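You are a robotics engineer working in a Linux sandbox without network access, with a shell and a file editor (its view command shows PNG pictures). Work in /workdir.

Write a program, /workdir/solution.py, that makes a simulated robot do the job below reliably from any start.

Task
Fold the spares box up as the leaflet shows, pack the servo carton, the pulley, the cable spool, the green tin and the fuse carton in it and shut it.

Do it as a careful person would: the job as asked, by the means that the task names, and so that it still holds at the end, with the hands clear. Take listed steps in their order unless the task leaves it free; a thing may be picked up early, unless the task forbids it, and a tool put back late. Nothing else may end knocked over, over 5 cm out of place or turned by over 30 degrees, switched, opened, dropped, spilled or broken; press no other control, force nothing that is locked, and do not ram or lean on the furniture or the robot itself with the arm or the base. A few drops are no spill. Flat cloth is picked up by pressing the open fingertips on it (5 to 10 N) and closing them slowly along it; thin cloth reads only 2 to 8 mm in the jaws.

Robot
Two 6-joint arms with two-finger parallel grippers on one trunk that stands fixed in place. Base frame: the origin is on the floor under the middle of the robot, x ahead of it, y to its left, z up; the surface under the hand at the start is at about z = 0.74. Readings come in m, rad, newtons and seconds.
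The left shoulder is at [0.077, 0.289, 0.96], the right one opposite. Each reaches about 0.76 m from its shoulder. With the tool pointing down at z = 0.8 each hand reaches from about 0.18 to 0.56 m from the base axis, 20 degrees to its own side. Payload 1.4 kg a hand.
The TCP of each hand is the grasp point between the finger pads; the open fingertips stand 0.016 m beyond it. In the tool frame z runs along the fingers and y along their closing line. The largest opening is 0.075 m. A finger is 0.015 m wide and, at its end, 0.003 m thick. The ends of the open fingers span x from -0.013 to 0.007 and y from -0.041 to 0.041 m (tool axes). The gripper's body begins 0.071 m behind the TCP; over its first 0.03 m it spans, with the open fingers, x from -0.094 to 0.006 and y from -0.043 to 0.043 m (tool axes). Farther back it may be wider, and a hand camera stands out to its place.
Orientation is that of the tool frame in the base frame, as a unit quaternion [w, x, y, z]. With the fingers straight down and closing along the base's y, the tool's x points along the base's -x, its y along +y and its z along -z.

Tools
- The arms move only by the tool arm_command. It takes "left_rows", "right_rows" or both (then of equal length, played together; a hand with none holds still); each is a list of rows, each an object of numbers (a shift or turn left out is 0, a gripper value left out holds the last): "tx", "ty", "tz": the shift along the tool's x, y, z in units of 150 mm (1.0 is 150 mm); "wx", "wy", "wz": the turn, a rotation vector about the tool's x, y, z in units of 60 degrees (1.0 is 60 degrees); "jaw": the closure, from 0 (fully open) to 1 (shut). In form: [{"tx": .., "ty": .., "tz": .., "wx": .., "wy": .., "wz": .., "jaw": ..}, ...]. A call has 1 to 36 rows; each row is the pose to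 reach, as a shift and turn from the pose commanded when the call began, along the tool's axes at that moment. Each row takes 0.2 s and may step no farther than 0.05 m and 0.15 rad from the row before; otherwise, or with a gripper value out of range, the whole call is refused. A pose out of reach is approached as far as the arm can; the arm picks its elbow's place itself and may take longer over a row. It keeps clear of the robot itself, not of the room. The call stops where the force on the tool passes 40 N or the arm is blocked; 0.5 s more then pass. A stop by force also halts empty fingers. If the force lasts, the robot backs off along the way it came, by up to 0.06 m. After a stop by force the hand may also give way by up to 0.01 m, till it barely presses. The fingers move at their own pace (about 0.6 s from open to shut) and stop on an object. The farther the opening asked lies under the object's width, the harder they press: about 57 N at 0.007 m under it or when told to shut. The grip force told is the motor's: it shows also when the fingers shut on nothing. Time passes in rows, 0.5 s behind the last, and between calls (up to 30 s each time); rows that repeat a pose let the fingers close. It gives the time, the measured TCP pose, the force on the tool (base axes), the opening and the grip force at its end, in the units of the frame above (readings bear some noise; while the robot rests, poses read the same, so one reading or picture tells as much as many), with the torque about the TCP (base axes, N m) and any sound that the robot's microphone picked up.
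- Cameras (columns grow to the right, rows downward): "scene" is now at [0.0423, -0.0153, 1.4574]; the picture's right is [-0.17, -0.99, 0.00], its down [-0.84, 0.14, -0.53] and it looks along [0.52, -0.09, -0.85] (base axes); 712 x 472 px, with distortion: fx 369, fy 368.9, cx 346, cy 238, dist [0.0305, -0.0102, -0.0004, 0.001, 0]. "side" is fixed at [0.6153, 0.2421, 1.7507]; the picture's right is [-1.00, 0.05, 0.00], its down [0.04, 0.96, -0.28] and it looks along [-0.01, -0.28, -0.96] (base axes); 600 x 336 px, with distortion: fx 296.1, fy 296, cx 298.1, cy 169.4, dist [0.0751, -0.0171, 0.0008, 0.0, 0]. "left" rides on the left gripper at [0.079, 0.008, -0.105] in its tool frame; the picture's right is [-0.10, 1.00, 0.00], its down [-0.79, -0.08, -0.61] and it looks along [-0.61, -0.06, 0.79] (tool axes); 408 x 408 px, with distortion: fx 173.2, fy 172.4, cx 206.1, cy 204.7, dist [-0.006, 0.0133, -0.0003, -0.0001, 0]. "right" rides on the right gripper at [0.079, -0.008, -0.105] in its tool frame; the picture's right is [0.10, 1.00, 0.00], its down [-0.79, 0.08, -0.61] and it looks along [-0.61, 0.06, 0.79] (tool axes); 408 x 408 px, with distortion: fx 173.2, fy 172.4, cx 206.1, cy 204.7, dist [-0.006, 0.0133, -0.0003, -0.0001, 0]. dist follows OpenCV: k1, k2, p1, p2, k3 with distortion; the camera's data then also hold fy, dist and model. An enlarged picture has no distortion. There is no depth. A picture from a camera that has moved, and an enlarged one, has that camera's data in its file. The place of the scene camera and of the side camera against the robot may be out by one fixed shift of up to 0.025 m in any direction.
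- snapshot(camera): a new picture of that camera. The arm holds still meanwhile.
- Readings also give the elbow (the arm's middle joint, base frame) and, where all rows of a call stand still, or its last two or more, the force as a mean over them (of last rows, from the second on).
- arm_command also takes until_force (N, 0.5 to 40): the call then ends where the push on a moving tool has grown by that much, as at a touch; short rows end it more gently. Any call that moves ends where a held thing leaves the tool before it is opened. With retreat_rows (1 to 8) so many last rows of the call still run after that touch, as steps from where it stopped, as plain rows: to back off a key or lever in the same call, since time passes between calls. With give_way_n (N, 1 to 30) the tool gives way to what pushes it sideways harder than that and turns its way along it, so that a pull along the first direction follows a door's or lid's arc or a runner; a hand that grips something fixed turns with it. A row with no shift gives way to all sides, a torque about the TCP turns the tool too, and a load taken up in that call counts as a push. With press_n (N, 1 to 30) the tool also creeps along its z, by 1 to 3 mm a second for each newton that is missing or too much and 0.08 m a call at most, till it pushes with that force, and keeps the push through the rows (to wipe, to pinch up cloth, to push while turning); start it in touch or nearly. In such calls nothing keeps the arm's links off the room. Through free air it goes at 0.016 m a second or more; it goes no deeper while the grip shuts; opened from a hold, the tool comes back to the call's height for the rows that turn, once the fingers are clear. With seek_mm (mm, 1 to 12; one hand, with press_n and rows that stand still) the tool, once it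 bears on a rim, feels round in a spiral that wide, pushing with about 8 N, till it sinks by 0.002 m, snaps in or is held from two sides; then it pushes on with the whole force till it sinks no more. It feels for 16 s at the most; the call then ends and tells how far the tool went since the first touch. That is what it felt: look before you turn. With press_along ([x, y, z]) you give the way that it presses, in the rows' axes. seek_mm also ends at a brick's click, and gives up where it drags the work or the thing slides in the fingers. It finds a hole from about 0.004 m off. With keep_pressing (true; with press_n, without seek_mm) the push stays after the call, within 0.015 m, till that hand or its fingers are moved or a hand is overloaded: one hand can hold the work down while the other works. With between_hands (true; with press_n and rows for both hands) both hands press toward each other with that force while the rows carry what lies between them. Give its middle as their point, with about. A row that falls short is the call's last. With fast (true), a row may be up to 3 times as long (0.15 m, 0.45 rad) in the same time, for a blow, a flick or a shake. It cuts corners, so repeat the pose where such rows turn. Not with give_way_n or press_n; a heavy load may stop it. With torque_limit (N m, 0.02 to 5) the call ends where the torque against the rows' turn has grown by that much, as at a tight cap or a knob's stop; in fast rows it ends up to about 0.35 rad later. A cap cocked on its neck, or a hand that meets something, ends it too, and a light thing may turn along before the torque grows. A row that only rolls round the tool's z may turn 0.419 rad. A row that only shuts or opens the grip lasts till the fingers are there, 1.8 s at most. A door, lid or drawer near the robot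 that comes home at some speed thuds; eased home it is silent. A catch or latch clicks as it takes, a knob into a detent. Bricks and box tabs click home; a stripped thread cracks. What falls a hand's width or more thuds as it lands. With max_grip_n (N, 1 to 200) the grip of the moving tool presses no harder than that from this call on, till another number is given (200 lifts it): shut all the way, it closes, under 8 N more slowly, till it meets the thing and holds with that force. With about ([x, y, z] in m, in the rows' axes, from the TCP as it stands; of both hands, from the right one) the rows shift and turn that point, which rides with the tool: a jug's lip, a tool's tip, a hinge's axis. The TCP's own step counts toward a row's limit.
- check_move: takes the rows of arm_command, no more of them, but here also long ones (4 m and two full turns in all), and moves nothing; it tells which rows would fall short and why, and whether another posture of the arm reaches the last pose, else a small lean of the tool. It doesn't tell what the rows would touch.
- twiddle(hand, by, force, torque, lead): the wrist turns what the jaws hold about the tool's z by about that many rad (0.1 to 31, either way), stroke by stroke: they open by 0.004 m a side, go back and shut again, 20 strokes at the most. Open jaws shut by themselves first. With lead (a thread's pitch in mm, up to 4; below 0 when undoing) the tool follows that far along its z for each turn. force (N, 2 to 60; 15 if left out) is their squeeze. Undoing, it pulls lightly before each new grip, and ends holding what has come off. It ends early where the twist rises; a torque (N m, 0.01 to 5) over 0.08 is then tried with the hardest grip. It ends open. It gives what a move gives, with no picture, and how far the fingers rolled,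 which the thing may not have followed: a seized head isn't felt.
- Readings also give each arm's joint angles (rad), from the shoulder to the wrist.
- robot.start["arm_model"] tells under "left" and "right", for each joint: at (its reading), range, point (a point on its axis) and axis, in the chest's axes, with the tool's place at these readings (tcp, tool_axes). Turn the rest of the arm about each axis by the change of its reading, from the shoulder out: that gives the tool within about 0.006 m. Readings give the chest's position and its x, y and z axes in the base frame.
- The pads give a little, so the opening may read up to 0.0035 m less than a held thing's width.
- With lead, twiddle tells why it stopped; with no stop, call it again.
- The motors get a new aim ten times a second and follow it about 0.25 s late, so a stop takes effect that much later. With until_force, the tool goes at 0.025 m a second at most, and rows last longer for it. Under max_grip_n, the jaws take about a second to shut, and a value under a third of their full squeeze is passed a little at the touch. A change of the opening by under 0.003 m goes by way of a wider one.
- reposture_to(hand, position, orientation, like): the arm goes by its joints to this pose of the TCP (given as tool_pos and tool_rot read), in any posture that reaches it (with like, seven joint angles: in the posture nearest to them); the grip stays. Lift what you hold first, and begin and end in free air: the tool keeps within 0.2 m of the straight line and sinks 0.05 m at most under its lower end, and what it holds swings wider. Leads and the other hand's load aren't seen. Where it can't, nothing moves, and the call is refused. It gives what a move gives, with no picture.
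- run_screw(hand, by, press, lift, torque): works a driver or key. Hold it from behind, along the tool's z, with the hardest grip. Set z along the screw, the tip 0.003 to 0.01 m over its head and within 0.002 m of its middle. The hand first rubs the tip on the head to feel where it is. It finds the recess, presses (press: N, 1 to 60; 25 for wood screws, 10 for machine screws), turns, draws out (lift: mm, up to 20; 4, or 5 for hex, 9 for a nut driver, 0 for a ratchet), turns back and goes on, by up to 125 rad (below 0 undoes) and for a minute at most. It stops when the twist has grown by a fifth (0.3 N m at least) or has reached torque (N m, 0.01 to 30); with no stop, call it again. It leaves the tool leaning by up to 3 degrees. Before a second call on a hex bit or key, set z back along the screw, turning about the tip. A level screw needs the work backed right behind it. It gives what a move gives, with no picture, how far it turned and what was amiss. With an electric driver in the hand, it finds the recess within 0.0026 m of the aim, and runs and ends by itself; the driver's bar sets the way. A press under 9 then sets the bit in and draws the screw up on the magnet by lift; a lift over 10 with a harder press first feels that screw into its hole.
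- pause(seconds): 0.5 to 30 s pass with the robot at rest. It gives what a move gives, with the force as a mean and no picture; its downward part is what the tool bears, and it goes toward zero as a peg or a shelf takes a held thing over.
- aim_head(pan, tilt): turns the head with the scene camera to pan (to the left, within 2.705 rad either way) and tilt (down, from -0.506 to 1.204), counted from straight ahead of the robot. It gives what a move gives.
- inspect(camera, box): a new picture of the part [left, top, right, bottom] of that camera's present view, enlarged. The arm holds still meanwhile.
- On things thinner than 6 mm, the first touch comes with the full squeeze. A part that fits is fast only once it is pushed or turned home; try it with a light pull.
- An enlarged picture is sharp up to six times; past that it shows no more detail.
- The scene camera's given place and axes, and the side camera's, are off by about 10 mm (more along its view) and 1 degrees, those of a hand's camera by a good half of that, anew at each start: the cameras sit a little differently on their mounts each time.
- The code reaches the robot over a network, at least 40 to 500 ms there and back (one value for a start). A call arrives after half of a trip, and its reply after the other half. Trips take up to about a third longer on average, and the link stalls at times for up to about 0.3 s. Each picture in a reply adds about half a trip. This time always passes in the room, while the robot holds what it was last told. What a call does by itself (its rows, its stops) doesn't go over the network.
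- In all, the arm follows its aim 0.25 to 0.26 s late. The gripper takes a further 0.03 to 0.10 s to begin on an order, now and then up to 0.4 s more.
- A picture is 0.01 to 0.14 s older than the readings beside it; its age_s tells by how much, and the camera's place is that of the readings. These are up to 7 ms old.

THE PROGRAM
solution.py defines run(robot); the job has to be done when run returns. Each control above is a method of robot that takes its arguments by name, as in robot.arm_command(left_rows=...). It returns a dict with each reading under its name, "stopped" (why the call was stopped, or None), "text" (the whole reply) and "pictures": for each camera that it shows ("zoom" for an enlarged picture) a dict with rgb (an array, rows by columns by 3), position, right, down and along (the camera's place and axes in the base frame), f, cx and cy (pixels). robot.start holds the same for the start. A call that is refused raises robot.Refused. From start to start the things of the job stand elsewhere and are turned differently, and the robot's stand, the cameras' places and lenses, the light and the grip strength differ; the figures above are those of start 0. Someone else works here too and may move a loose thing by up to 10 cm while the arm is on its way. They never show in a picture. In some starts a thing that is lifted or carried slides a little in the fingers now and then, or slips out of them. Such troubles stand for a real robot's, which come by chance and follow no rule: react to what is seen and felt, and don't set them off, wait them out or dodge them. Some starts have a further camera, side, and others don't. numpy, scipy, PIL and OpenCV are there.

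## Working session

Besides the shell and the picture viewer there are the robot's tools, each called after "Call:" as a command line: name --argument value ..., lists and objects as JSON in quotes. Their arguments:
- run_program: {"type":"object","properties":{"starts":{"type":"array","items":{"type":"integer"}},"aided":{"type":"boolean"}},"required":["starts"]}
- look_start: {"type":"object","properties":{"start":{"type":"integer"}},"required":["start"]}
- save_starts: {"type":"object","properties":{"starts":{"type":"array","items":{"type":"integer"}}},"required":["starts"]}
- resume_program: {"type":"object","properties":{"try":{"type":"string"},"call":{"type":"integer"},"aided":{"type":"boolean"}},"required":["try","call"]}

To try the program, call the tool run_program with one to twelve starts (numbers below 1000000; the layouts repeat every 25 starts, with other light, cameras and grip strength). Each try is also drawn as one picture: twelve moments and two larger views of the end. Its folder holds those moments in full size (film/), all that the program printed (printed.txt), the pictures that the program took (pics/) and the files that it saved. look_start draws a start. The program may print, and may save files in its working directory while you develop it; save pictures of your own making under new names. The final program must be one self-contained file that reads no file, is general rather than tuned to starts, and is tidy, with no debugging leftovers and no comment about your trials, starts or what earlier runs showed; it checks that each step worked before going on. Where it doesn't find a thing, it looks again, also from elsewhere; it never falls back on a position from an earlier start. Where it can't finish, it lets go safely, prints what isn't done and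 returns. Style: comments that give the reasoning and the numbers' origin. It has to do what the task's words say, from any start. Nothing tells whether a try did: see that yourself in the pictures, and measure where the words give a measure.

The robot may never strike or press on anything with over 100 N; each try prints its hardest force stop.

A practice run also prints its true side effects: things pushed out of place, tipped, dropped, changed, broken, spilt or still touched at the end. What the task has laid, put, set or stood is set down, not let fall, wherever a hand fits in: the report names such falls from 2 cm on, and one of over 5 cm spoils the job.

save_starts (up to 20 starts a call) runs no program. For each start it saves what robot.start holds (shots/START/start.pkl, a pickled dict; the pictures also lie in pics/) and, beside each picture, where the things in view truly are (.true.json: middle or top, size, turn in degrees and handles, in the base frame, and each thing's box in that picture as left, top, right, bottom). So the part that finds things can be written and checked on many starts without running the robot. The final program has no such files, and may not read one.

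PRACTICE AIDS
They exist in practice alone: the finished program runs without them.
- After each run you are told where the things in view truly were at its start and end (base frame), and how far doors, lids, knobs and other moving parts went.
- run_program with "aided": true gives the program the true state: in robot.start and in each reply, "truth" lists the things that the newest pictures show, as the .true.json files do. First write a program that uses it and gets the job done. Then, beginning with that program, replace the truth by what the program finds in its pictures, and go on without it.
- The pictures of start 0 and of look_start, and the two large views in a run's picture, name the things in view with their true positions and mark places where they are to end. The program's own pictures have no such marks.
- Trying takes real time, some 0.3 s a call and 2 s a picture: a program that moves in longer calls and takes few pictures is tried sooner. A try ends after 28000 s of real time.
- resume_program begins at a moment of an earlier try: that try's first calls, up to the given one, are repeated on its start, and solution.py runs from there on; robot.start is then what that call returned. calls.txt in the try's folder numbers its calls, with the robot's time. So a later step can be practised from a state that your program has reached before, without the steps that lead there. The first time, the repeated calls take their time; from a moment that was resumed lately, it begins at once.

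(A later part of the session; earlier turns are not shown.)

Call:
run_program --starts '[1,2,4,5,7,8,10,13]' --aided true

```text
start 1: the program ran to its end; ended at 1004 s after 329 calls; force stops 0; side effects: none; picture: runs/066_start1/film.png
truly, at the start (base frame, m): spares box middle [0.28, -0.199, 0.741], turned -141.0 degrees; servo carton middle [0.673, 0.009, 0.757], turned -145.0 degrees; spares box inside top [0.281, -0.2, 0.743], turned -141.0 degrees; pulley middle [0.588, -0.044, 0.756], turned -145.0 degrees; cable spool middle [0.617, 0.092, 0.756], turned -145.0 degrees; green tin middle [0.519, 0.054, 0.756], turned -145.0 degrees; fuse carton middle [0.555, 0.162, 0.755], turned -145.0 degrees; spares box left side middle [0.385, -0.115, 0.741], turned to 0.0 degrees (shut 90.0, open 0.0); spares box left back ear middle [0.446, -0.193, 0.741], turned to 0.0 degrees (shut 90.0, open 0.0); spares box back wall middle [0.342, -0.277, 0.741], turned to -0.0 degrees (shut 90.0, open 0.0); spares box left front ear middle [0.321, -0.036, 0.741], turned to -0.0 degrees (shut 90.0, open 0.0); spares box front wall middle [0.218, -0.122, 0.741], turned to -0.0 degrees (shut 90.0, open 0.0); spares box wall top middle [0.202, -0.101, 0.741], turned to -0.0 degrees (shut 90.0, open 0.0); spares box left lid wing middle [0.499, -0.275, 0.741], turned to 0.0 degrees (shut 90.0, open 0.0); spares box lid middle [0.4, -0.35, 0.741], turned to 0.0 degrees (shut 90.0, open 0.0); spares box inner wall middle [0.186, -0.082, 0.741], turned to 0.0 degrees (shut 90.0, open 0.0)
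truly, at the end (base frame, m): spares box middle [0.428, -0.15, 0.741], turned -140.0 degrees; servo carton middle [0.673, 0.009, 0.757], turned -145.0 degrees; spares box inside top [0.429, -0.151, 0.743], turned -140.0 degrees; pulley middle [0.588, -0.044, 0.756], turned -145.0 degrees; cable spool middle [0.617, 0.092, 0.756], turned -145.0 degrees; green tin middle [0.519, 0.054, 0.756], turned -145.0 degrees; fuse carton middle [0.555, 0.162, 0.755], turned -145.0 degrees; spares box right lid wing middle [0.44, -0.356, 0.822], turned to 0.4 degrees (shut 90.0, open 0.0); spares box right back ear middle [0.41, -0.261, 0.763], turned to 89.1 degrees (shut 90.0, open 0.0); spares box right side middle [0.343, -0.221, 0.764], turned to 91.5 degrees (shut 90.0, open 0.0); yellow duster middle [0.04, -0.677, 0.756]; wash dish middle [0.044, -0.679, 0.753], turned -135.0 degrees; spares box lid flap middle [0.573, -0.321, 0.884], turned to 0.0 degrees (shut 90.0, open 0.0); spares box lid middle [0.533, -0.274, 0.82], turned to 9.6 degrees (shut 90.0, open 0.0); box leaflet middle [0.615, -0.516, 0.873], turned -141.0 degrees; spares box right front ear middle [0.317, -0.147, 0.763], turned to 89.6 degrees (shut 90.0, open 0.0)
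truly, parts that move: spares box left side turns from 90 (shut) to 0 (open) degrees: 0 at the start, 0 to 136.9 on the way, 88.7 at the end; spares box left back ear turns from 90 (shut) to 0 (open) degrees: 0 at the start, -5.2 to 156.6 on the way, 91 at the end; spares box back wall turns from 90 (shut) to 0 (open) degrees: -0 at the start, -0.2 to 76.8 on the way, 36.3 at the end; spares box left front ear turns from 90 (shut) to 0 (open) degrees: -0 at the start, -5.2 to 138.7 on the way, 89.6 at the end; spares box front wall turns from 90 (shut) to 0 (open) degrees: -0 at the start, -0.5 to 92.6 on the way, 89.5 at the end; spares box wall top turns from 90 (shut) to 0 (open) degrees: -0 at the start, -0.1 to 97.3 on the way, 79 at the end; spares box left lid wing turns from 90 (shut) to 0 (open) degrees: 0 at the start, 0 to 0.2 on the way, 0.2 at the end; spares box lid turns from 90 (shut) to 0 (open) degrees: 0 at the start, -0.2 to 12.2 on the way, 9.6 at the end

start 2: the program ran to its end; ended at 1574 s after 469 calls; force stops 0; side effects: none; picture: runs/066_start2/film.png
truly, at the start (base frame, m): spares box middle [0.268, -0.213, 0.741], turned -135.0 degrees; servo carton middle [0.491, 0.028, 0.757], turned 37.0 degrees; spares box inside top [0.27, -0.215, 0.743], turned -135.0 degrees; pulley middle [0.574, 0.085, 0.756], turned 37.0 degrees; cable spool middle [0.55, -0.053, 0.756], turned 37.0 degrees; green tin middle [0.646, -0.011, 0.756], turned 37.0 degrees; fuse carton middle [0.614, -0.121, 0.755], turned 37.0 degrees; spares box back wall middle [0.338, -0.284, 0.741], turned to -0.0 degrees (shut 90.0, open 0.0); spares box left side middle [0.364, -0.119, 0.741], turned to 0.0 degrees (shut 90.0, open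 0.0); spares box left back ear middle [0.433, -0.19, 0.741], turned to 0.0 degrees (shut 90.0, open 0.0); spares box front wall middle [0.199, -0.143, 0.741], turned to -0.0 degrees (shut 90.0, open 0.0); spares box lid middle [0.404, -0.351, 0.741], turned to 0.0 degrees (shut 90.0, open 0.0); spares box left front ear middle [0.292, -0.047, 0.741], turned to -0.0 degrees (shut 90.0, open 0.0); spares box left lid wing middle [0.495, -0.266, 0.741], turned to 0.0 degrees (shut 90.0, open 0.0); spares box wall top middle [0.18, -0.124, 0.741], turned to -0.0 degrees (shut 90.0, open 0.0); spares box right side middle [0.173, -0.308, 0.741], turned to 0.0 degrees (shut 90.0, open 0.0)
truly, at the end (base frame, m): spares box middle [0.34, -0.322, 0.741], turned -9.0 degrees; servo carton middle [0.491, 0.028, 0.757], turned 37.0 degrees; spares box inside top [0.341, -0.32, 0.743], turned -9.0 degrees; pulley middle [0.574, 0.085, 0.756], turned 37.0 degrees; cable spool middle [0.55, -0.053, 0.756], turned 37.0 degrees; green tin middle [0.646, -0.011, 0.756], turned 37.0 degrees; fuse carton middle [0.614, -0.121, 0.755], turned 37.0 degrees; spares box wall top middle [0.329, -0.394, 0.787], turned to 81.2 degrees (shut 90.0, open 0.0); spares box left front ear middle [0.247, -0.382, 0.764], turned to 89.6 degrees (shut 90.0, open 0.0); spares box front wall middle [0.329, -0.398, 0.764], turned to 89.4 degrees (shut 90.0, open 0.0); spares box inner wall middle [0.33, -0.391, 0.766], turned to 97.8 degrees (shut 90.0, open 0.0); spares box left side middle [0.23, -0.305, 0.764], turned to 89.6 degrees (shut 90.0, open 0.0); yellow duster middle [0.075, -0.642, 0.756]; wash dish middle [0.079, -0.643, 0.753], turned -135.0 degrees; spares box left back ear middle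 [0.266, -0.236, 0.764], turned to 88.4 degrees (shut 90.0, open 0.0); spares box right side middle [0.45, -0.338, 0.764], turned to 90.8 degrees (shut 90.0, open 0.0)
truly, parts that move: spares box back wall turns from 90 (shut) to 0 (open) degrees: -0 at the start, -3.8 to 76.4 on the way, 30.6 at the end; spares box left side turns from 90 (shut) to 0 (open) degrees: 0 at the start, 0 to 136.7 on the way, 89.6 at the end; spares box left back ear turns from 90 (shut) to 0 (open) degrees: 0 at the start, -4.6 to 153.1 on the way, 88.4 at the end; spares box front wall turns from 90 (shut) to 0 (open) degrees: -0 at the start, -0.2 to 92.9 on the way, 89.4 at the end; spares box lid turns from 90 (shut) to 0 (open) degrees: 0 at the start, -1.2 to 0.6 on the way, -0.7 at the end; spares box left front ear turns from 90 (shut) to 0 (open) degrees: -0 at the start, -4.7 to 140.7 on the way, 89.6 at the end; spares box left lid wing turns from 90 (shut) to 0 (open) degrees: 0 at the start, 0 to 0.5 on the way, 0.4 at the end; spares box wall top turns from 90 (shut) to 0 (open) degrees: -0 at the start, -0 to 96.2 on the way, 81.2 at the end

start 4: the program ran to its end; ended at 1182 s after 403 calls; force stops 2, the hardest at 49 N; side effects: spares box roll is still touched; spares box flap is still touched; picture: runs/066_start4/film.png
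truly, at the start (base frame, m): spares box middle [0.392, -0.246, 0.741], turned -158.0 degrees; servo carton middle [0.558, 0.085, 0.757], turned 26.0 degrees; spares box inside top [0.392, -0.248, 0.743], turned -158.0 degrees; pulley middle [0.65, 0.125, 0.756], turned 26.0 degrees; cable spool middle [0.601, -0.005, 0.756], turned 26.0 degrees; green tin middle [0.703, 0.017, 0.756], turned 26.0 degrees; fuse carton middle [0.651, -0.084, 0.755], turned 26.0 degrees; spares box front wall middle [0.354, -0.154, 0.741], turned to -0.0 degrees (shut 90.0, open 0.0); spares box wall top middle [0.344, -0.13, 0.741], turned to -0.0 degrees (shut 90.0, open 0.0); spares box inner wall middle [0.334, -0.107, 0.741], turned to 0.0 degrees (shut 90.0, open 0.0); spares box right front ear middle [0.229, -0.203, 0.741], turned to -0.0 degrees (shut 90.0, open 0.0); spares box right side middle [0.268, -0.297, 0.741], turned to 0.0 degrees (shut 90.0, open 0.0); spares box left front ear middle [0.477, -0.101, 0.741], turned to -0.0 degrees (shut 90.0, open 0.0); spares box left side middle [0.516, -0.195, 0.741], turned to 0.0 degrees (shut 90.0, open 0.0); spares box back wall middle [0.43, -0.338, 0.741], turned to -0.0 degrees (shut 90.0, open 0.0); spares box right back ear middle [0.306, -0.388, 0.741], turned to 0.0 degrees (shut 90.0, open 0.0)
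truly, at the end (base frame, m): spares box middle [0.479, -0.171, 0.741], turned 140.0 degrees; servo carton middle [0.558, 0.085, 0.757], turned 26.0 degrees; spares box inside top [0.478, -0.173, 0.743], turned 140.0 degrees; pulley middle [0.65, 0.125, 0.756], turned 26.0 degrees; cable spool middle [0.601, -0.005, 0.756], turned 26.0 degrees; green tin middle [0.703, 0.017, 0.756], turned 26.0 degrees; fuse carton middle [0.651, -0.084, 0.755], turned 26.0 degrees; spares box right front ear middle [0.463, -0.062, 0.764], turned to 89.6 degrees (shut 90.0, open 0.0); spares box wall top middle [0.527, -0.115, 0.787], turned to 80.6 degrees (shut 90.0, open 0.0); spares box inner wall middle [0.524, -0.118, 0.766], turned to 98.4 degrees (shut 90.0, open 0.0); spares box front wall middle [0.529, -0.113, 0.764], turned to 89.4 degrees (shut 90.0, open 0.0); spares box right side middle [0.394, -0.099, 0.764], turned to 89.8 degrees (shut 90.0, open 0.0); spares box lid flap middle [0.331, -0.346, 0.852], turned to 93.9 degrees (shut 90.0, open 0.0); spares box lid middle [0.365, -0.307, 0.801], turned to -1.0 degrees (shut 90.0, open 0.0); spares box left lid wing middle [0.449, -0.37, 0.817], turned to 95.5 degrees (shut 90.0, open 0.0); spares box right back ear middle [0.367, -0.171, 0.764], turned to 93.5 degrees (shut 90.0, open 0.0)
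truly, parts that move: spares box front wall turns from 90 (shut) to 0 (open) degrees: -0 at the start, -0.2 to 93 on the way, 89.4 at the end; spares box wall top turns from 90 (shut) to 0 (open) degrees: -0 at the start, -0 to 97.3 on the way, 80.6 at the end; spares box inner wall turns from 90 (shut) to 0 (open) degrees: 0 at the start, -0.3 to 109.3 on the way, 98.4 at the end; spares box right front ear turns from 90 (shut) to 0 (open) degrees: -0 at the start, -9.3 to 136 on the way, 89.6 at the end; spares box right side turns from 90 (shut) to 0 (open) degrees: 0 at the start, 0 to 138.9 on the way, 89.8 at the end; spares box left front ear turns from 90 (shut) to 0 (open) degrees: -0 at the start, -7 to 143 on the way, 89.6 at the end; spares box left side turns from 90 (shut) to 0 (open) degrees: 0 at the start, 0 to 137.8 on the way, 89.9 at the end; spares box back wall turns from 90 (shut) to 0 (open) degrees: -0 at the start, -0.2 to 76.2 on the way, 32.9 at the end
solution.py:1676: RuntimeWarning: divide by zero encountered in divide
  keys.append(Key(pose(spot - R @ touch, R), 0, force * (push if rise > 90 else -EY / sin(rise))))
solution.py:1676: RuntimeWarning: invalid value encountered in divide
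  keys.append(Key(pose(spot - R @ touch, R), 0, force * (push if rise > 90 else -EY / sin(rise))))
solution.py:1676: RuntimeWarning: invalid value encountered in multiply
  keys.append(Key(pose(spot - R @ touch, R), 0, force * (push if rise > 90 else -EY / sin(rise))))

start 5: the program ran to its end; ended at 970 s after 313 calls; force stops 1, the hardest at 40 N; side effects: none; picture: runs/066_start5/film.png
truly, at the start (base frame, m): spares box middle [0.416, -0.196, 0.741], turned -57.0 degrees; servo carton middle [0.474, 0.145, 0.757], turned 107.0 degrees; spares box inside top [0.418, -0.195, 0.743], turned -57.0 degrees; pulley middle [0.449, 0.242, 0.756], turned 107.0 degrees; cable spool middle [0.57, 0.173, 0.756], turned 107.0 degrees; green tin middle [0.564, 0.278, 0.756], turned 107.0 degrees; fuse carton middle [0.656, 0.21, 0.755], turned 107.0 degrees; spares box left front ear middle [0.258, -0.139, 0.741], turned to -0.0 degrees (shut 90.0, open 0.0); spares box left side middle [0.343, -0.083, 0.741], turned to 0.0 degrees (shut 90.0, open 0.0); spares box left back ear middle [0.425, -0.03, 0.741], turned to 0.0 degrees (shut 90.0, open 0.0); spares box front wall middle [0.333, -0.25, 0.741], turned to -0.0 degrees (shut 90.0, open 0.0); spares box wall top middle [0.311, -0.264, 0.741], turned to -0.0 degrees (shut 90.0, open 0.0); spares tray middle [0.55, 0.219, 0.746], turned 107.0 degrees; spares box inner wall middle [0.29, -0.278, 0.741], turned to -0.0 degrees (shut 90.0, open 0.0); spares box back wall middle [0.499, -0.141, 0.741], turned to -0.0 degrees (shut 90.0, open 0.0); spares box left lid wing middle [0.512, 0.015, 0.741], turned to 0.0 degrees (shut 90.0, open 0.0)
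truly, at the end (base frame, m): spares box middle [0.405, -0.09, 0.741], turned -140.0 degrees; servo carton middle [0.474, 0.145, 0.757], turned 107.0 degrees; spares box inside top [0.406, -0.091, 0.743], turned -140.0 degrees; pulley middle [0.449, 0.242, 0.756], turned 107.0 degrees; cable spool middle [0.57, 0.173, 0.756], turned 107.0 degrees; green tin middle [0.564, 0.278, 0.756], turned 107.0 degrees; fuse carton middle [0.656, 0.21, 0.755], turned 107.0 degrees; spares box right lid wing middle [0.422, -0.302, 0.812], turned to 0.2 degrees (shut 90.0, open 0.0); spares box right back ear middle [0.386, -0.201, 0.764], turned to 90.5 degrees (shut 90.0, open 0.0); spares box left front ear middle [0.422, 0.02, 0.765], turned to 89.6 degrees (shut 90.0, open 0.0); spares box wall top middle [0.358, -0.034, 0.787], turned to 80.4 degrees (shut 90.0, open 0.0); spares box right side middle [0.32, -0.162, 0.764], turned to 90.0 degrees (shut 90.0, open 0.0); spares tray middle [0.55, 0.219, 0.746], turned 107.0 degrees; spares box front wall middle [0.356, -0.031, 0.764], turned to 89.4 degrees (shut 90.0, open 0.0); spares box lid flap middle [0.562, -0.276, 0.864], turned to 0.1 degrees (shut 90.0, open 0.0); spares box inner wall middle [0.36, -0.037, 0.766], turned to 98.5 degrees (shut 90.0, open 0.0)
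truly, parts that move: spares box left front ear turns from 90 (shut) to 0 (open) degrees: -0 at the start, -4 to 141.4 on the way, 89.6 at the end; spares box left side turns from 90 (shut) to 0 (open) degrees: 0 at the start, 0 to 136.4 on the way, 88.7 at the end; spares box left back ear turns from 90 (shut) to 0 (open) degrees: 0 at the start, -4 to 157.5 on the way, 93 at the end; spares box front wall turns from 90 (shut) to 0 (open) degrees: -0 at the start, -0.7 to 94.9 on the way, 89.4 at the end; spares box wall top turns from 90 (shut) to 0 (open) degrees: -0 at the start, -0 to 98.4 on the way, 80.4 at the end; spares box inner wall turns from 90 (shut) to 0 (open) degrees: -0 at the start, -0.8 to 103.3 on the way, 98.5 at the end; spares box back wall turns from 90 (shut) to 0 (open) degrees: -0 at the start, -0.4 to 77 on the way, 36.3 at the end; spares box left lid wing turns from 90 (shut) to 0 (open) degrees: 0 at the start, 0 to 0.3 on the way, 0.3 at the end

start 7: the program ran to its end; ended at 1289 s after 442 calls; force stops 1, the hardest at 40 N; side effects: none; picture: runs/066_start7/film.png
truly, at the start (base frame, m): spares box middle [0.327, -0.118, 0.741], turned -152.0 degrees; servo carton middle [0.69, 0.172, 0.757], turned -39.0 degrees; spares box inside top [0.328, -0.119, 0.743], turned -152.0 degrees; pulley middle [0.764, 0.105, 0.756], turned -39.0 degrees; cable spool middle [0.625, 0.096, 0.756], turned -39.0 degrees; green tin middle [0.688, 0.012, 0.756], turned -39.0 degrees; fuse carton middle [0.574, 0.018, 0.755], turned -39.0 degrees; spares box inner wall middle [0.257, 0.015, 0.741], turned to -0.0 degrees (shut 90.0, open 0.0); spares box left front ear middle [0.398, 0.035, 0.741], turned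 to -0.0 degrees (shut 90.0, open 0.0); spares box wall top middle [0.269, -0.007, 0.741], turned to -0.0 degrees (shut 90.0, open 0.0); spares box front wall middle [0.281, -0.03, 0.741], turned to -0.0 degrees (shut 90.0, open 0.0); spares box right front ear middle [0.161, -0.09, 0.741], turned to -0.0 degrees (shut 90.0, open 0.0); spares box right side middle [0.209, -0.18, 0.741], turned to 0.0 degrees (shut 90.0, open 0.0); spares box left side middle [0.446, -0.055, 0.741], turned to 0.0 degrees (shut 90.0, open 0.0); spares box back wall middle [0.374, -0.206, 0.741], turned to -0.0 degrees (shut 90.0, open 0.0); spares box right back ear middle [0.255, -0.268, 0.741], turned to 0.0 degrees (shut 90.0, open 0.0)
truly, at the end (base frame, m): spares box middle [0.361, -0.226, 0.741], turned 168.0 degrees; servo carton middle [0.69, 0.172, 0.757], turned -39.0 degrees; spares box inside top [0.36, -0.227, 0.743], turned 168.0 degrees; pulley middle [0.764, 0.105, 0.756], turned -39.0 degrees; cable spool middle [0.625, 0.096, 0.756], turned -39.0 degrees; green tin middle [0.688, 0.012, 0.756], turned -39.0 degrees; fuse carton middle [0.574, 0.018, 0.755], turned -39.0 degrees; spares box wall top middle [0.375, -0.154, 0.787], turned to 81.3 degrees (shut 90.0, open 0.0); spares box front wall middle [0.376, -0.15, 0.764], turned to 89.4 degrees (shut 90.0, open 0.0); spares box inner wall middle [0.375, -0.157, 0.765], turned to 97.7 degrees (shut 90.0, open 0.0); spares box left front ear middle [0.456, -0.17, 0.764], turned to 89.6 degrees (shut 90.0, open 0.0); spares box right front ear middle [0.294, -0.137, 0.765], turned to 89.6 degrees (shut 90.0, open 0.0); spares box left side middle [0.47, -0.248, 0.764], turned to 90.8 degrees (shut 90.0, open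 0.0); spares box right side middle [0.251, -0.203, 0.764], turned to 88.7 degrees (shut 90.0, open 0.0); spares box left back ear middle [0.43, -0.314, 0.764], turned to 90.7 degrees (shut 90.0, open 0.0); spares box right back ear middle [0.261, -0.28, 0.764], turned to 90.4 degrees (shut 90.0, open 0.0)
truly, parts that move: spares box inner wall turns from 90 (shut) to 0 (open) degrees: -0 at the start, -0.7 to 109.5 on the way, 97.7 at the end; spares box left front ear turns from 90 (shut) to 0 (open) degrees: -0 at the start, -10.2 to 141.8 on the way, 89.6 at the end; spares box wall top turns from 90 (shut) to 0 (open) degrees: -0 at the start, -0 to 98.4 on the way, 81.3 at the end; spares box front wall turns from 90 (shut) to 0 (open) degrees: -0 at the start, -0.2 to 95.3 on the way, 89.4 at the end; spares box right front ear turns from 90 (shut) to 0 (open) degrees: -0 at the start, -0 to 134.9 on the way, 89.6 at the end; spares box right side turns from 90 (shut) to 0 (open) degrees: 0 at the start, 0 to 130.9 on the way, 88.7 at the end; spares box left side turns from 90 (shut) to 0 (open) degrees: 0 at the start, 0 to 139.3 on the way, 90.8 at the end; spares box back wall turns from 90 (shut) to 0 (open) degrees: -0 at the start, -0.2 to 76 on the way, 36.3 at the end

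start 8: the program ran to its end; ended at 1719 s after 536 calls; force stops 10, the hardest at 40 N; side effects: none; picture: runs/066_start8/film.png
truly, at the start (base frame, m): spares box middle [0.357, -0.248, 0.741], turned -160.0 degrees; servo carton middle [0.697, 0.088, 0.757], turned -88.0 degrees; spares box inside top [0.357, -0.249, 0.743], turned -160.0 degrees; pulley middle [0.695, -0.012, 0.756], turned -88.0 degrees; cable spool middle [0.597, 0.087, 0.756], turned -88.0 degrees; green tin middle [0.575, -0.015, 0.756], turned -88.0 degrees; fuse carton middle [0.504, 0.075, 0.755], turned -88.0 degrees; spares box front wall middle [0.322, -0.155, 0.741], turned to -0.0 degrees (shut 90.0, open 0.0); spares box wall top middle [0.313, -0.13, 0.741], turned to -0.0 degrees (shut 90.0, open 0.0); spares box inner wall middle [0.304, -0.107, 0.741], turned to 0.0 degrees (shut 90.0, open 0.0); spares box right side middle [0.231, -0.295, 0.741], turned to 0.0 degrees (shut 90.0, open 0.0); spares box right front ear middle [0.195, -0.199, 0.741], turned to -0.0 degrees (shut 90.0, open 0.0); spares box back wall middle [0.391, -0.341, 0.741], turned to -0.0 degrees (shut 90.0, open 0.0); spares box left side middle [0.482, -0.201, 0.741], turned to 0.0 degrees (shut 90.0, open 0.0); spares box left front ear middle [0.446, -0.105, 0.741], turned to -0.0 degrees (shut 90.0, open 0.0); spares box right back ear middle [0.266, -0.387, 0.741], turned to 0.0 degrees (shut 90.0, open 0.0)
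truly, at the end (base frame, m): spares box middle [0.43, -0.158, 0.741], turned 138.0 degrees; servo carton middle [0.7, 0.09, 0.757], turned -89.0 degrees; spares box inside top [0.429, -0.159, 0.743], turned 138.0 degrees; pulley middle [0.697, -0.009, 0.756], turned -89.0 degrees; cable spool middle [0.6, 0.09, 0.756], turned -89.0 degrees; green tin middle [0.577, -0.012, 0.756], turned -89.0 degrees; fuse carton middle [0.507, 0.078, 0.755], turned -89.0 degrees; spares box left back ear middle [0.444, -0.27, 0.763], turned to 88.9 degrees (shut 90.0, open 0.0); spares box left side middle [0.512, -0.232, 0.764], turned to 91.0 degrees (shut 90.0, open 0.0); spares box left lid wing middle [0.407, -0.37, 0.812], turned to 0.3 degrees (shut 90.0, open 0.0); spares box left front ear middle [0.54, -0.159, 0.764], turned to 89.6 degrees (shut 90.0, open 0.0); spares box back wall middle [0.366, -0.229, 0.755], turned to 36.1 degrees (shut 90.0, open 0.0); spares box lid middle [0.316, -0.285, 0.81], turned to 0.1 degrees (shut 90.0, open 0.0); spares box wall top middle [0.479, -0.103, 0.787], turned to 80.5 degrees (shut 90.0, open 0.0); spares box inner wall middle [0.476, -0.106, 0.766], turned to 98.5 degrees (shut 90.0, open 0.0); spares box front wall middle [0.481, -0.101, 0.764], turned to 89.4 degrees (shut 90.0, open 0.0)
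truly, parts that move: spares box front wall turns from 90 (shut) to 0 (open) degrees: -0 at the start, -0.2 to 91.8 on the way, 89.4 at the end; spares box wall top turns from 90 (shut) to 0 (open) degrees: -0 at the start, -0 to 97.9 on the way, 80.5 at the end; spares box inner wall turns from 90 (shut) to 0 (open) degrees: 0 at the start, -1.2 to 106.3 on the way, 98.5 at the end; spares box right side turns from 90 (shut) to 0 (open) degrees: 0 at the start, 0 to 140 on the way, 88.8 at the end; spares box right front ear turns from 90 (shut) to 0 (open) degrees: -0 at the start, -11.6 to 142.9 on the way, 89.6 at the end; spares box back wall turns from 90 (shut) to 0 (open) degrees: -0 at the start, -0.5 to 76.2 on the way, 36.1 at the end; spares box left side turns from 90 (shut) to 0 (open) degrees: 0 at the start, 0 to 143.4 on the way, 91 at the end; spares box left front ear turns from 90 (shut) to 0 (open) degrees: -0 at the start, -20.6 to 143.8 on the way, 89.6 at the end

start 10: the program ran to its end; ended at 1469 s after 523 calls; force stops 0; side effects: spares box lid is still touched; picture: runs/066_start10/film.png
truly, at the start (base frame, m): spares box middle [0.41, -0.093, 0.741], turned -123.0 degrees; servo carton middle [0.743, 0.225, 0.757], turned -72.0 degrees; spares box inside top [0.411, -0.094, 0.743], turned -123.0 degrees; pulley middle [0.769, 0.128, 0.756], turned -72.0 degrees; cable spool middle [0.647, 0.197, 0.756], turned -72.0 degrees; green tin middle [0.654, 0.092, 0.756], turned -72.0 degrees; fuse carton middle [0.562, 0.159, 0.755], turned -72.0 degrees; spares box front wall middle [0.327, -0.038, 0.741], turned to -0.0 degrees (shut 90.0, open 0.0); spares box right front ear middle [0.251, -0.149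, 0.741], turned to -0.0 degrees (shut 90.0, open 0.0); spares box wall top middle [0.305, -0.024, 0.741], turned to -0.0 degrees (shut 90.0, open 0.0); spares box right side middle [0.336, -0.205, 0.741], turned to 0.0 degrees (shut 90.0, open 0.0); spares box inner wall middle [0.284, -0.01, 0.741], turned to 0.0 degrees (shut 90.0, open 0.0); spares box right back ear middle [0.418, -0.259, 0.741], turned to 0.0 degrees (shut 90.0, open 0.0); spares box back wall middle [0.493, -0.148, 0.741], turned to -0.0 degrees (shut 90.0, open 0.0); spares box left front ear middle [0.399, 0.075, 0.741], turned to -0.0 degrees (shut 90.0, open 0.0); spares box left side middle [0.484, 0.019, 0.741], turned to 0.0 degrees (shut 90.0, open 0.0)
truly, at the end (base frame, m): spares box middle [0.462, -0.178, 0.741], turned 145.0 degrees; servo carton middle [0.748, 0.232, 0.757], turned -72.0 degrees; spares box inside top [0.461, -0.179, 0.743], turned 145.0 degrees; pulley middle [0.774, 0.135, 0.756], turned -72.0 degrees; cable spool middle [0.653, 0.203, 0.756], turned -72.0 degrees; green tin middle [0.661, 0.098, 0.756], turned -72.0 degrees; fuse carton middle [0.568, 0.165, 0.755], turned -72.0 degrees; spares box left lid wing middle [0.543, -0.248, 0.812], turned to 90.0 degrees (shut 90.0, open 0.0); spares box lid flap middle [0.493, -0.132, 0.864], turned to 35.3 degrees (shut 90.0, open 0.0); spares box lid middle [0.449, -0.196, 0.825], turned to 64.6 degrees (shut 90.0, open 0.0); spares box left side middle [0.553, -0.241, 0.764], turned to 89.7 degrees (shut 90.0, open 0.0); spares box left front ear middle [0.572, -0.165, 0.764], turned to 89.6 degrees (shut 90.0, open 0.0); spares box wall top middle [0.503, -0.117, 0.787], turned to 80.8 degrees (shut 90.0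, open 0.0); spares box left back ear middle [0.491, -0.287, 0.764], turned to 89.0 degrees (shut 90.0, open 0.0); spares box inner wall middle [0.501, -0.121, 0.766], turned to 98.1 degrees (shut 90.0, open 0.0); spares box front wall middle [0.505, -0.115, 0.764], turned to 89.4 degrees (shut 90.0, open 0.0)
truly, parts that move: spares box front wall turns from 90 (shut) to 0 (open) degrees: -0 at the start, -0.1 to 93.5 on the way, 89.4 at the end; spares box right front ear turns from 90 (shut) to 0 (open) degrees: -0 at the start, -3.1 to 137.5 on the way, 89.6 at the end; spares box wall top turns from 90 (shut) to 0 (open) degrees: -0 at the start, -0 to 99.1 on the way, 80.8 at the end; spares box right side turns from 90 (shut) to 0 (open) degrees: 0 at the start, 0 to 135.9 on the way, 90.1 at the end; spares box inner wall turns from 90 (shut) to 0 (open) degrees: 0 at the start, -1 to 108.8 on the way, 98.1 at the end; spares box right back ear turns from 90 (shut) to 0 (open) degrees: 0 at the start, -3 to 157.8 on the way, 90.2 at the end; spares box back wall turns from 90 (shut) to 0 (open) degrees: -0 at the start, -0.4 to 74.8 on the way, 31.5 at the end; spares box left front ear turns from 90 (shut) to 0 (open) degrees: -0 at the start, -5.3 to 145.2 on the way, 89.6 at the end

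start 13: the program ran to its end; ended at 1569 s after 527 calls; force stops 0; side effects: spares box roll is still touched; spares box lid is still touched; picture: runs/066_start13/film.png
truly, at the start (base frame, m): spares box middle [0.272, -0.216, 0.741], turned -134.0 degrees; servo carton middle [0.666, 0.081, 0.757], turned -114.0 degrees; spares box inside top [0.273, -0.217, 0.743], turned -134.0 degrees; pulley middle [0.62, -0.009, 0.756], turned -114.0 degrees; cable spool middle [0.575, 0.123, 0.756], turned -114.0 degrees; green tin middle [0.511, 0.04, 0.756], turned -114.0 degrees; fuse carton middle [0.486, 0.152, 0.755], turned -114.0 degrees; spares box left side middle [0.365, -0.119, 0.741], turned to 0.0 degrees (shut 90.0, open 0.0); spares box left back ear middle [0.436, -0.188, 0.741], turned to 0.0 degrees (shut 90.0, open 0.0); spares box back wall middle [0.344, -0.285, 0.741], turned to -0.0 degrees (shut 90.0, open 0.0); spares box left front ear middle [0.292, -0.049, 0.741], turned to -0.0 degrees (shut 90.0, open 0.0); spares box front wall middle [0.201, -0.147, 0.741], turned to -0.0 degrees (shut 90.0, open 0.0); spares box left lid wing middle [0.499, -0.263, 0.741], turned to 0.0 degrees (shut 90.0, open 0.0); spares box wall top middle [0.182, -0.129, 0.741], turned to -0.0 degrees (shut 90.0, open 0.0); spares box lid middle [0.411, -0.35, 0.741], turned to 0.0 degrees (shut 90.0, open 0.0); spares box inner wall middle [0.164, -0.112, 0.741], turned to 0.0 degrees (shut 90.0, open 0.0)
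truly, at the end (base frame, m): spares box middle [0.458, -0.165, 0.741], turned 148.0 degrees; servo carton middle [0.666, 0.081, 0.757], turned -114.0 degrees; spares box inside top [0.458, -0.166, 0.743], turned 148.0 degrees; pulley middle [0.62, -0.009, 0.756], turned -114.0 degrees; cable spool middle [0.575, 0.123, 0.756], turned -114.0 degrees; green tin middle [0.511, 0.04, 0.756], turned -114.0 degrees; fuse carton middle [0.486, 0.152, 0.755], turned -114.0 degrees; spares box wall top middle [0.497, -0.102, 0.787], turned to 80.3 degrees (shut 90.0, open 0.0); spares box lid flap middle [0.462, -0.159, 0.882], turned to 95.0 degrees (shut 90.0, open 0.0); spares box inner wall middle [0.495, -0.106, 0.766], turned to 98.7 degrees (shut 90.0, open 0.0); spares box front wall middle [0.499, -0.1, 0.764], turned to 89.6 degrees (shut 90.0, open 0.0); spares box left lid wing middle [0.53, -0.25, 0.831], turned to 94.3 degrees (shut 90.0, open 0.0); spares box right side middle [0.363, -0.107, 0.764], turned to 90.1 degrees (shut 90.0, open 0.0); spares box lid middle [0.432, -0.208, 0.839], turned to 62.1 degrees (shut 90.0, open 0.0); spares box right lid wing middle [0.35, -0.14, 0.831], turned to 96.8 degrees (shut 90.0, open 0.0); spares box right back ear middle [0.351, -0.171, 0.764], turned to 116.5 degrees (shut 90.0, open 0.0)
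truly, parts that move: spares box left side turns from 90 (shut) to 0 (open) degrees: 0 at the start, 0 to 137.7 on the way, 89.6 at the end; spares box left back ear turns from 90 (shut) to 0 (open) degrees: 0 at the start, -6.8 to 155 on the way, 88.1 at the end; spares box back wall turns from 90 (shut) to 0 (open) degrees: -0 at the start, -0.9 to 75.8 on the way, 52.1 at the end; spares box left front ear turns from 90 (shut) to 0 (open) degrees: -0 at the start, -6.9 to 136.9 on the way, 89.6 at the end; spares box front wall turns from 90 (shut) to 0 (open) degrees: -0 at the start, -1.7 to 93.1 on the way, 89.6 at the end; spares box left lid wing turns from 90 (shut) to 0 (open) degrees: 0 at the start, 0 to 158.7 on the way, 94.3 at the end; spares box wall top turns from 90 (shut) to 0 (open) degrees: -0 at the start, -0 to 98.3 on the way, 80.3 at the end; spares box lid turns from 90 (shut) to 0 (open) degrees: 0 at the start, -0.9 to 93.2 on the way, 62.1 at the end
```

```bash
cd /workdir/dev; for s in 1 2 4 5 7 8 10 13; do echo "--- $s"; grep -E "^(==|FAILED|CRASH|DONE|<run)" ../runs/066_start$s/log.txt | sed -E 's/np.float64//g; s/ cost.* t / /; s/^== //; s/ (left|right) ([0-9-]+) / \2 /' | cut -c1-70 | tr '\n' ';'; echo; done
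```

```text
--- 1
left side 15 118;right side 20 245;right back ear 19 348;right front ear 20 466;left front ear 17 500;left back ear 17 544;top 19 625;front 2 716;VARIANT 3;back 24 796;FAILED the back wall would not stay bent ;back 19 843;FAILED the box does not look as it should ;FAILED the box cannot be found ;FAILED the box cannot be found ;FAILED the box cannot be found ;CRASH Traceback (most recent call last):;<run_path>.Failed: the box cannot be found;
--- 2
left side 4 109;right side 18 270;right back ear 19 412;FAILED the right back ear jammed ;left back ear 16 458;right back ear 15 526;left front ear 14 589;right front ear 20 681;top 16 718;front 17 836;VARIANT 6;FAILED the tabs did not click home lfe=90 rfe=90 wt=77 iw=102 fw=90 rs;front 15 1023;back 23 1097;flap 17 1141;FAILED the box does not look as it should box (373 -189 757 155 12);right wing 18 1356;FAILED the box does not look as it should box (515 -299 745 60 2);back 24 1410;FAILED the box does not look as it should box (340 -322 741 -9 0);FAILED the box cannot be found ;FAILED the box cannot be found ;CRASH Traceback (most recent call last):;<run_path>.Failed: the box cannot be found;
--- 4
right side 16 86;left side 22 237;left front ear 19 324;right front ear 20 435;left back ear 16 471;right back ear 20 568;top 21 610;front 15 706;VARIANT 2;back 23 822;flap 22 861;left wing 21 982;right wing 18 1056;floor 24 1135;lid 19 1148;CRASH y_down, 'lid': self.shut}[name](choice);
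--- 5
left side 17 96;right side 16 200;left front ear 20 335;right front ear 17 380;right back ear 18 494;left back ear 16 539;top 16 581;front 18 682;VARIANT 1;back 14 792;FAILED the box does not look as it should ;FAILED the box cannot be found ;FAILED the box cannot be found ;FAILED the box cannot be found ;CRASH Traceback (most recent call last):;<run_path>.Failed: the box cannot be found;
--- 7
left side 7 88;right side 21 236;right back ear 20 381;left front ear 18 443;left back ear 15 492;right front ear 19 585;top 16 618;front 4 721;VARIANT 4;back 24 822;FAILED the back wall would not stay bent ;back 23 853;flap 22 888;FAILED the box does not look as it should ;back 23 1032;FAILED the box does not look as it should ;back 23 1119;FAILED the box does not look as it should ;back 23 1210;FAILED the box does not look as it should ;CRASH Traceback (most recent call last):;<run_path>.Failed: the box does not look as it should;
--- 8
right side 8 100;left side 20 335;left front ear 19 448;left back ear 15 509;FAILED the left back ear jammed ;left back ear 14 565;right back ear 18 702;right front ear 20 817;top 17 890;front 12 984;VARIANT 7;back 23 1048;FAILED the box does not look as it should box (469 -195 741 138 0);back 25 1171;right wing 20 1212;flap 20 1312;left wing 17 1451;FAILED the box does not look as it should box (429 -164 745 136 3);back 24 1500;left wing 19 1589;FAILED the box does not look as it should bw=33 box (430 -168 747 134 ;back 24 1636;FAILED the box does not look as it should ;CRASH Traceback (most recent call last):;<run_path>.Failed: the box does not look as it should;
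--- 10
right side 21 92;left side 25 251;left front ear 19 353;right back ear 17 414;left back ear 16 467;FAILED the left back ear sprang back ;left back ear 15 532;right front ear 21 633;top 19 666;front 15 720;VARIANT 0;back 22 846;left wing 25 886;right wing 19 967;flap 19 1047;floor 22 1132;FAILED the box does not look as it should lf=42 bw=36 box (525 -508 77;floor 24 1202;FAILED the box does not look as it should ;floor 23 1226;FAILED the box would not stand level ;floor 24 1263;lid 21 1286;FAILED the box does not look as it should rlw=88 bw=31 box (397 -406 7;lid 21 1390;FAILED the right arm cannot reach [ 513. -205.  938.] ;CRASH ork();<run_path>.Failed: the right arm cannot reach [ 513. -205.  938.];
--- 13
left side 12 96;right side 19 244;right back ear 20 352;left front ear 17 412;FAILED the left front ear jammed ;right front ear 20 519;left back ear 17 555;left front ear 17 654;top 18 694;front 16 804;VARIANT 5;back 23 904;FAILED the box does not look as it should box (472 -171 741 141 0);back 23 1032;flap 19 1073;right wing 14 1177;left wing 17 1315;floor 25 1398;lid 22 1413;FAILED the right arm cannot reach [ 516. -200.  938.] ;lid 17 1520;FAILED the lid jammed ;CRASH Traceback (most recent call last):;<run_path>.Failed: the lid jammed;
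```

```bash
cd /workdir/dev; for s in 1 2 4 5 7 8 10 13; do echo "--- $s"; grep -E "^[0-9]+ (down|closed|SQUEEZE|PRESSED|left [0-9]|key . [0-9])|heard" ../runs/066_start$s/log.txt | awk '/key/{if(s!=2||1) next} {print}' | sed -E 's/^ *!! [0-9]+ //; s/^[0-9]+ //; s/ tab//; s/ s [0-9]+ [0-9]+//; s/ F\([^)]*\)//' | cut -c1-70 | head -22; done
```

```text
--- 1
down 88.8,97.3,55.4 -48.4 4.9 w30.3 (-63 4) g2 c 0 
closed 89.7,69.9,107.5 -68.0 2.4 w10.8 (-71 7) g10 c 0 
SQUEEZE 0 89.7,69.9,107.5 -68.0 2.4 w12.9 (-72 5) g0 c 0 
SQUEEZE 14 90.0,69.9,110.1 -70.1 2.3 w8.9 (-72 6) g16 c 0 
SQUEEZE 24 90.0,70.3,109.8 -70.2 2.3 w8.8 (-73 6) g22 c 0 
SQUEEZE 36 90.0,70.3,109.9 -70.3 2.3 w8.4 (-73 6) g34 c 0 
SQUEEZE 200 90.0,70.3,110.0 -70.3 2.3 w8.6 (-73 6) g59 c 0 
SQUEEZE 14 90.0,70.4,109.7 -70.2 2.3 w9.0 (-73 6) g15 c 0 
heard: click, click
PRESSED 89.6,80.3,100.2 -70.2 1.2 w0.0 (-77 53) g1 c 2 
left 89.5,79.7,99.2 -68.9 1.3 w30.3 (-73 77) g0 c 2 
--- 2
down 88.0,96.2,44.8 -40.7 10.9 w31.8 (-65 20) g0 c 0 
closed 88.5,85.2,78.7 -56.8 2.9 w16.5 (-70 27) g38 c 0 
down 87.6,80.8,66.9 -45.2 9.6 w32.2 (-66 17) g0 c 0 
closed 89.4,70.5,103.7 -65.4 2.6 w12.0 (-73 21) g11 c 0 
SQUEEZE 0 89.5,70.2,105.9 -66.9 2.5 w12.8 (-72 18) g0 c 0 
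SQUEEZE 14 89.6,70.1,106.0 -66.9 2.5 w11.4 (-73 18) g8 c 0 
PRESSED 89.9,69.4,109.1 -68.9 2.4 w0.1 (-77 54) g0 c 0 
SQUEEZE 24 89.9,70.9,109.2 -70.2 2.2 w8.6 (-73 18) g24 c 0 
SQUEEZE 36 89.9,71.0,109.2 -70.2 2.2 w8.5 (-73 18) g30 c 0 
SQUEEZE 200 89.9,71.0,109.2 -70.2 2.2 w8.7 (-73 18) g52 c 0 
SQUEEZE 14 89.9,71.0,109.1 -70.2 2.2 w8.9 (-73 18) g18 c 0 
SQUEEZE 0 89.7,70.1,108.1 -68.6 2.4 w12.9 (-73 20) g0 c 0 
SQUEEZE 24 89.9,70.9,109.2 -70.2 2.2 w8.8 (-72 20) g22 c 0 
SQUEEZE 200 89.9,71.0,109.1 -70.2 2.2 w8.8 (-72 20) g22 c 0 
SQUEEZE 0 90.1,76.1,102.7 -68.9 1.6 w12.8 (-72 20) g0 c 0 
left 89.5,77.4,101.5 -69.0 1.6 w29.5 (-80 79) g0 c 0 
down 89.5,77.8,101.1 -69.0 1.5 w31.8 (-82 5) g0 c 0 
closed 89.6,78.4,101.7 -69.9 1.4 w9.3 (-75 9) g3 c 0 
SQUEEZE 0 89.5,78.4,100.5 -68.9 1.4 w12.7 (-76 6) g0 c 0 
SQUEEZE 14 89.7,79.0,101.4 -70.1 1.3 w9.1 (-75 6) g23 c 0 
PRESSED 89.8,79.1,101.3 -70.1 1.3 w0.1 (-76 48) g0 c 0 
SQUEEZE 24 89.7,79.2,101.3 -70.2 1.3 w9.0 (-74 6) g22 c 0 
--- 4
down 85.7,93.1,18.9 -28.7 32.4 w33.4 (-62 40) g9 c 0 
closed 88.8,97.3,60.4 -52.1 3.1 w12.6 (-70 41) g20 c 0 
down 87.7,87.6,61.7 -46.2 8.0 w32.5 (-63 6) g9 c 0 
closed 89.7,70.0,107.2 -67.8 2.4 w11.0 (-72 8) g13 c 0 
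SQUEEZE 0 89.7,69.9,107.4 -67.9 2.4 w13.0 (-74 8) g1 c 0 
SQUEEZE 14 89.9,70.9,109.3 -70.2 2.2 w8.8 (-74 8) g16 c 0 
PRESSED 89.9,71.5,108.6 -70.1 2.2 w0.0 (-75 48) g24 c 0 
SQUEEZE 24 89.9,71.7,108.5 -70.2 2.1 w8.7 (-73 8) g22 c 0 
SQUEEZE 36 89.9,71.7,108.5 -70.2 2.1 w8.8 (-73 8) g33 c 0 
SQUEEZE 200 89.9,71.7,108.5 -70.2 2.1 w8.1 (-73 8) g57 c 0 
SQUEEZE 14 89.9,71.9,108.3 -70.2 2.1 w8.8 (-73 8) g15 c 0 
heard: click, click
SQUEEZE 0 89.5,80.5,98.5 -69.0 1.2 w13.2 (-75 8) g0 c 2 
left 89.4,80.5,98.5 -69.0 1.2 w30.0 (-74 82) g0 c 2 
--- 5
down 93.8,64.6,11.8 -21.3 56.9 w31.6 (-63 52) g0 c 0 
closed 90.8,68.4,8.5 -24.0 58.9 w9.7 (-55 55) g0 c 0 
down 91.4,86.0,13.5 -22.8 38.1 w31.6 (-64 43) g0 c 0 
closed 88.8,68.3,4.4 -27.0 64.0 w9.6 (-67 55) g0 c 0 
down 90.6,98.4,41.4 -39.6 9.6 w32.4 (-60 19) g3 c 0 
closed 88.5,87.7,75.0 -55.9 2.9 w17.5 (-67 23) g51 c 0 
down 87.8,84.2,67.3 -47.7 7.4 w31.8 (-78 6) g3 c 0 
closed 89.5,77.5,101.4 -69.0 1.5 w10.3 (-74 12) g2 c 0 
SQUEEZE 0 89.5,78.0,100.9 -69.0 1.5 w13.2 (-76 7) g0 c 0 
SQUEEZE 14 89.6,79.3,101.2 -70.2 1.3 w9.5 (-76 7) g10 c 0 
SQUEEZE 24 90.0,78.7,101.8 -70.2 1.3 w8.9 (-76 7) g32 c 0 
SQUEEZE 36 90.0,78.7,101.8 -70.2 1.3 w8.5 (-76 7) g36 c 0 
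SQUEEZE 200 90.1,78.7,101.9 -70.3 1.3 w8.5 (-76 7) g36 c 0 
SQUEEZE 14 90.1,78.7,101.9 -70.3 1.3 w8.5 (-76 7) g37 c 0 
PRESSED 90.3,78.5,102.0 -70.2 1.3 w0.0 (-77 52) g0 c 0 
SQUEEZE 24 90.2,78.6,101.9 -70.2 1.3 w8.5 (-72 7) g37 c 0 
SQUEEZE 36 90.1,78.7,101.8 -70.2 1.3 w8.5 (-72 7) g36 c 0 
SQUEEZE 200 90.1,78.8,101.8 -70.3 1.3 w8.5 (-72 7) g36 c 0 
SQUEEZE 14 90.1,78.8,101.7 -70.2 1.3 w8.5 (-72 7) g37 c 0 
heard: click, click
SQUEEZE 0 90.1,80.4,98.6 -69.0 1.1 w12.7 (-73 6) g0 c 2 
left 89.4,80.4,98.5 -68.9 1.2 w29.6 (-73 80) g0 c 2 
--- 7
down 93.7,67.0,12.8 -20.9 54.0 w31.7 (-55 53) g0 c 0 
closed 85.3,71.1,8.8 -28.9 61.1 w9.7 (-58 61) g0 c 0 
down 91.8,70.9,14.3 -22.1 51.0 w32.3 (-60 52) g0 c 0 
closed 87.2,69.9,6.9 -27.6 62.0 w9.5 (-61 60) g0 c 0 
down 91.1,84.3,16.4 -23.2 37.6 w31.3 (-67 46) g0 c 0 
closed 90.5,71.6,6.6 -23.9 57.8 w10.3 (-70 55) g0 c 0 
down 90.6,98.4,31.0 -33.6 15.6 w31.9 (-61 29) g2 c 0 
closed 88.6,94.5,64.9 -53.4 3.0 w15.7 (-68 32) g46 c 0 
down 87.9,88.5,61.0 -46.3 7.7 w32.4 (-62 14) g1 c 0 
closed 89.1,72.1,100.5 -64.0 2.7 w13.3 (-69 19) g20 c 0 
SQUEEZE 0 89.5,70.1,105.0 -66.1 2.6 w12.8 (-70 12) g1 c 0 
SQUEEZE 14 89.6,70.0,106.5 -67.3 2.5 w11.4 (-71 12) g8 c 0 
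PRESSED 89.9,71.4,108.7 -70.1 2.2 w0.0 (-75 47) g41 c 0 
SQUEEZE 24 89.9,71.6,108.5 -70.1 2.2 w8.6 (-72 11) g26 c 0 
SQUEEZE 36 89.9,71.7,108.5 -70.2 2.1 w8.5 (-72 11) g31 c 0 
SQUEEZE 200 89.9,71.8,108.5 -70.3 2.1 w8.4 (-72 11) g53 c 0 
SQUEEZE 14 89.9,72.2,108.0 -70.2 2.1 w8.9 (-72 11) g16 c 0 
heard: click, click
SQUEEZE 0 89.5,81.2,97.8 -69.0 1.1 w13.0 (-74 8) g0 c 2 
left 89.4,81.2,97.8 -69.0 1.1 w29.9 (-74 82) g0 c 2 
--- 8
down 88.2,97.0,49.0 -43.9 8.2 w34.5 (-63 4) g14 c 0 
closed 89.6,70.2,106.3 -67.3 2.5 w11.4 (-72 8) g14 c 0 
SQUEEZE 0 89.5,78.5,100.4 -68.9 1.4 w13.0 (-74 6) g0 c 0 
heard: click, click
SQUEEZE 14 89.6,80.2,100.3 -70.2 1.2 w9.0 (-74 6) g18 c 2 
left 89.4,80.0,98.9 -68.9 1.3 w30.0 (-73 76) g0 c 2 
--- 10
down 91.3,86.8,13.2 -23.0 37.7 w31.9 (-62 43) g0 c 0 
closed 89.3,85.0,4.2 -23.7 48.5 w10.1 (-70 51) g0 c 0 
down 90.8,99.1,14.7 -26.8 26.0 w31.8 (-70 41) g0 c 0 
closed 90.6,98.9,54.5 -48.9 3.6 w12.2 (-70 41) g19 c 0 
down 88.4,96.7,55.1 -47.8 5.5 w31.0 (-65 5) g6 c 0 
closed 89.6,70.1,106.8 -67.6 2.4 w11.4 (-74 8) g13 c 0 
SQUEEZE 0 89.6,70.1,106.8 -67.6 2.4 w13.0 (-74 7) g0 c 0 
SQUEEZE 14 89.8,69.7,108.6 -68.7 2.4 w10.2 (-74 7) g16 c 0 
heard: click, click
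PRESSED 89.9,80.6,99.1 -69.5 1.1 w0.0 (-73 46) g0 c 2 
left 89.4,80.6,98.4 -69.0 1.2 w30.0 (-72 74) g0 c 2 
--- 13
down 91.1,88.7,16.8 -24.2 33.3 w31.8 (-62 41) g0 c 0 
closed 90.5,98.3,51.8 -46.5 5.0 w12.9 (-70 41) g22 c 0 
down 88.4,97.2,53.1 -46.8 6.1 w32.3 (-64 5) g2 c 0 
closed 89.7,70.0,107.0 -67.7 2.4 w11.2 (-73 8) g12 c 0 
SQUEEZE 0 89.6,70.0,107.2 -67.8 2.4 w13.7 (-71 6) g2 c 0 
SQUEEZE 14 89.8,73.0,107.3 -70.2 2.0 w8.4 (-73 6) g36 c 0 
SQUEEZE 24 89.8,73.0,107.2 -70.2 2.0 w8.4 (-73 6) g36 c 0 
SQUEEZE 36 89.8,73.1,107.2 -70.2 2.0 w8.4 (-73 6) g36 c 0 
SQUEEZE 200 89.8,73.1,107.2 -70.2 2.0 w8.4 (-73 6) g35 c 0 
SQUEEZE 14 89.8,73.1,107.2 -70.2 2.0 w8.4 (-73 6) g35 c 0 
PRESSED 89.8,73.5,106.8 -70.2 2.0 w0.0 (-75 48) g26 c 0 
SQUEEZE 24 89.8,73.5,106.8 -70.2 2.0 w8.5 (-73 6) g36 c 0 
SQUEEZE 36 89.8,73.5,106.8 -70.2 2.0 w8.5 (-73 6) g35 c 0 
SQUEEZE 200 89.8,73.6,106.7 -70.2 1.9 w8.5 (-73 6) g36 c 0 
SQUEEZE 14 89.8,73.6,106.7 -70.2 1.9 w8.5 (-73 6) g36 c 0 
heard: click, click
SQUEEZE 0 89.6,80.3,100.2 -70.2 1.2 w12.6 (-74 6) g0 c 2 
left 89.4,80.0,99.0 -69.0 1.3 w29.4 (-74 76) g0 c 2 
```

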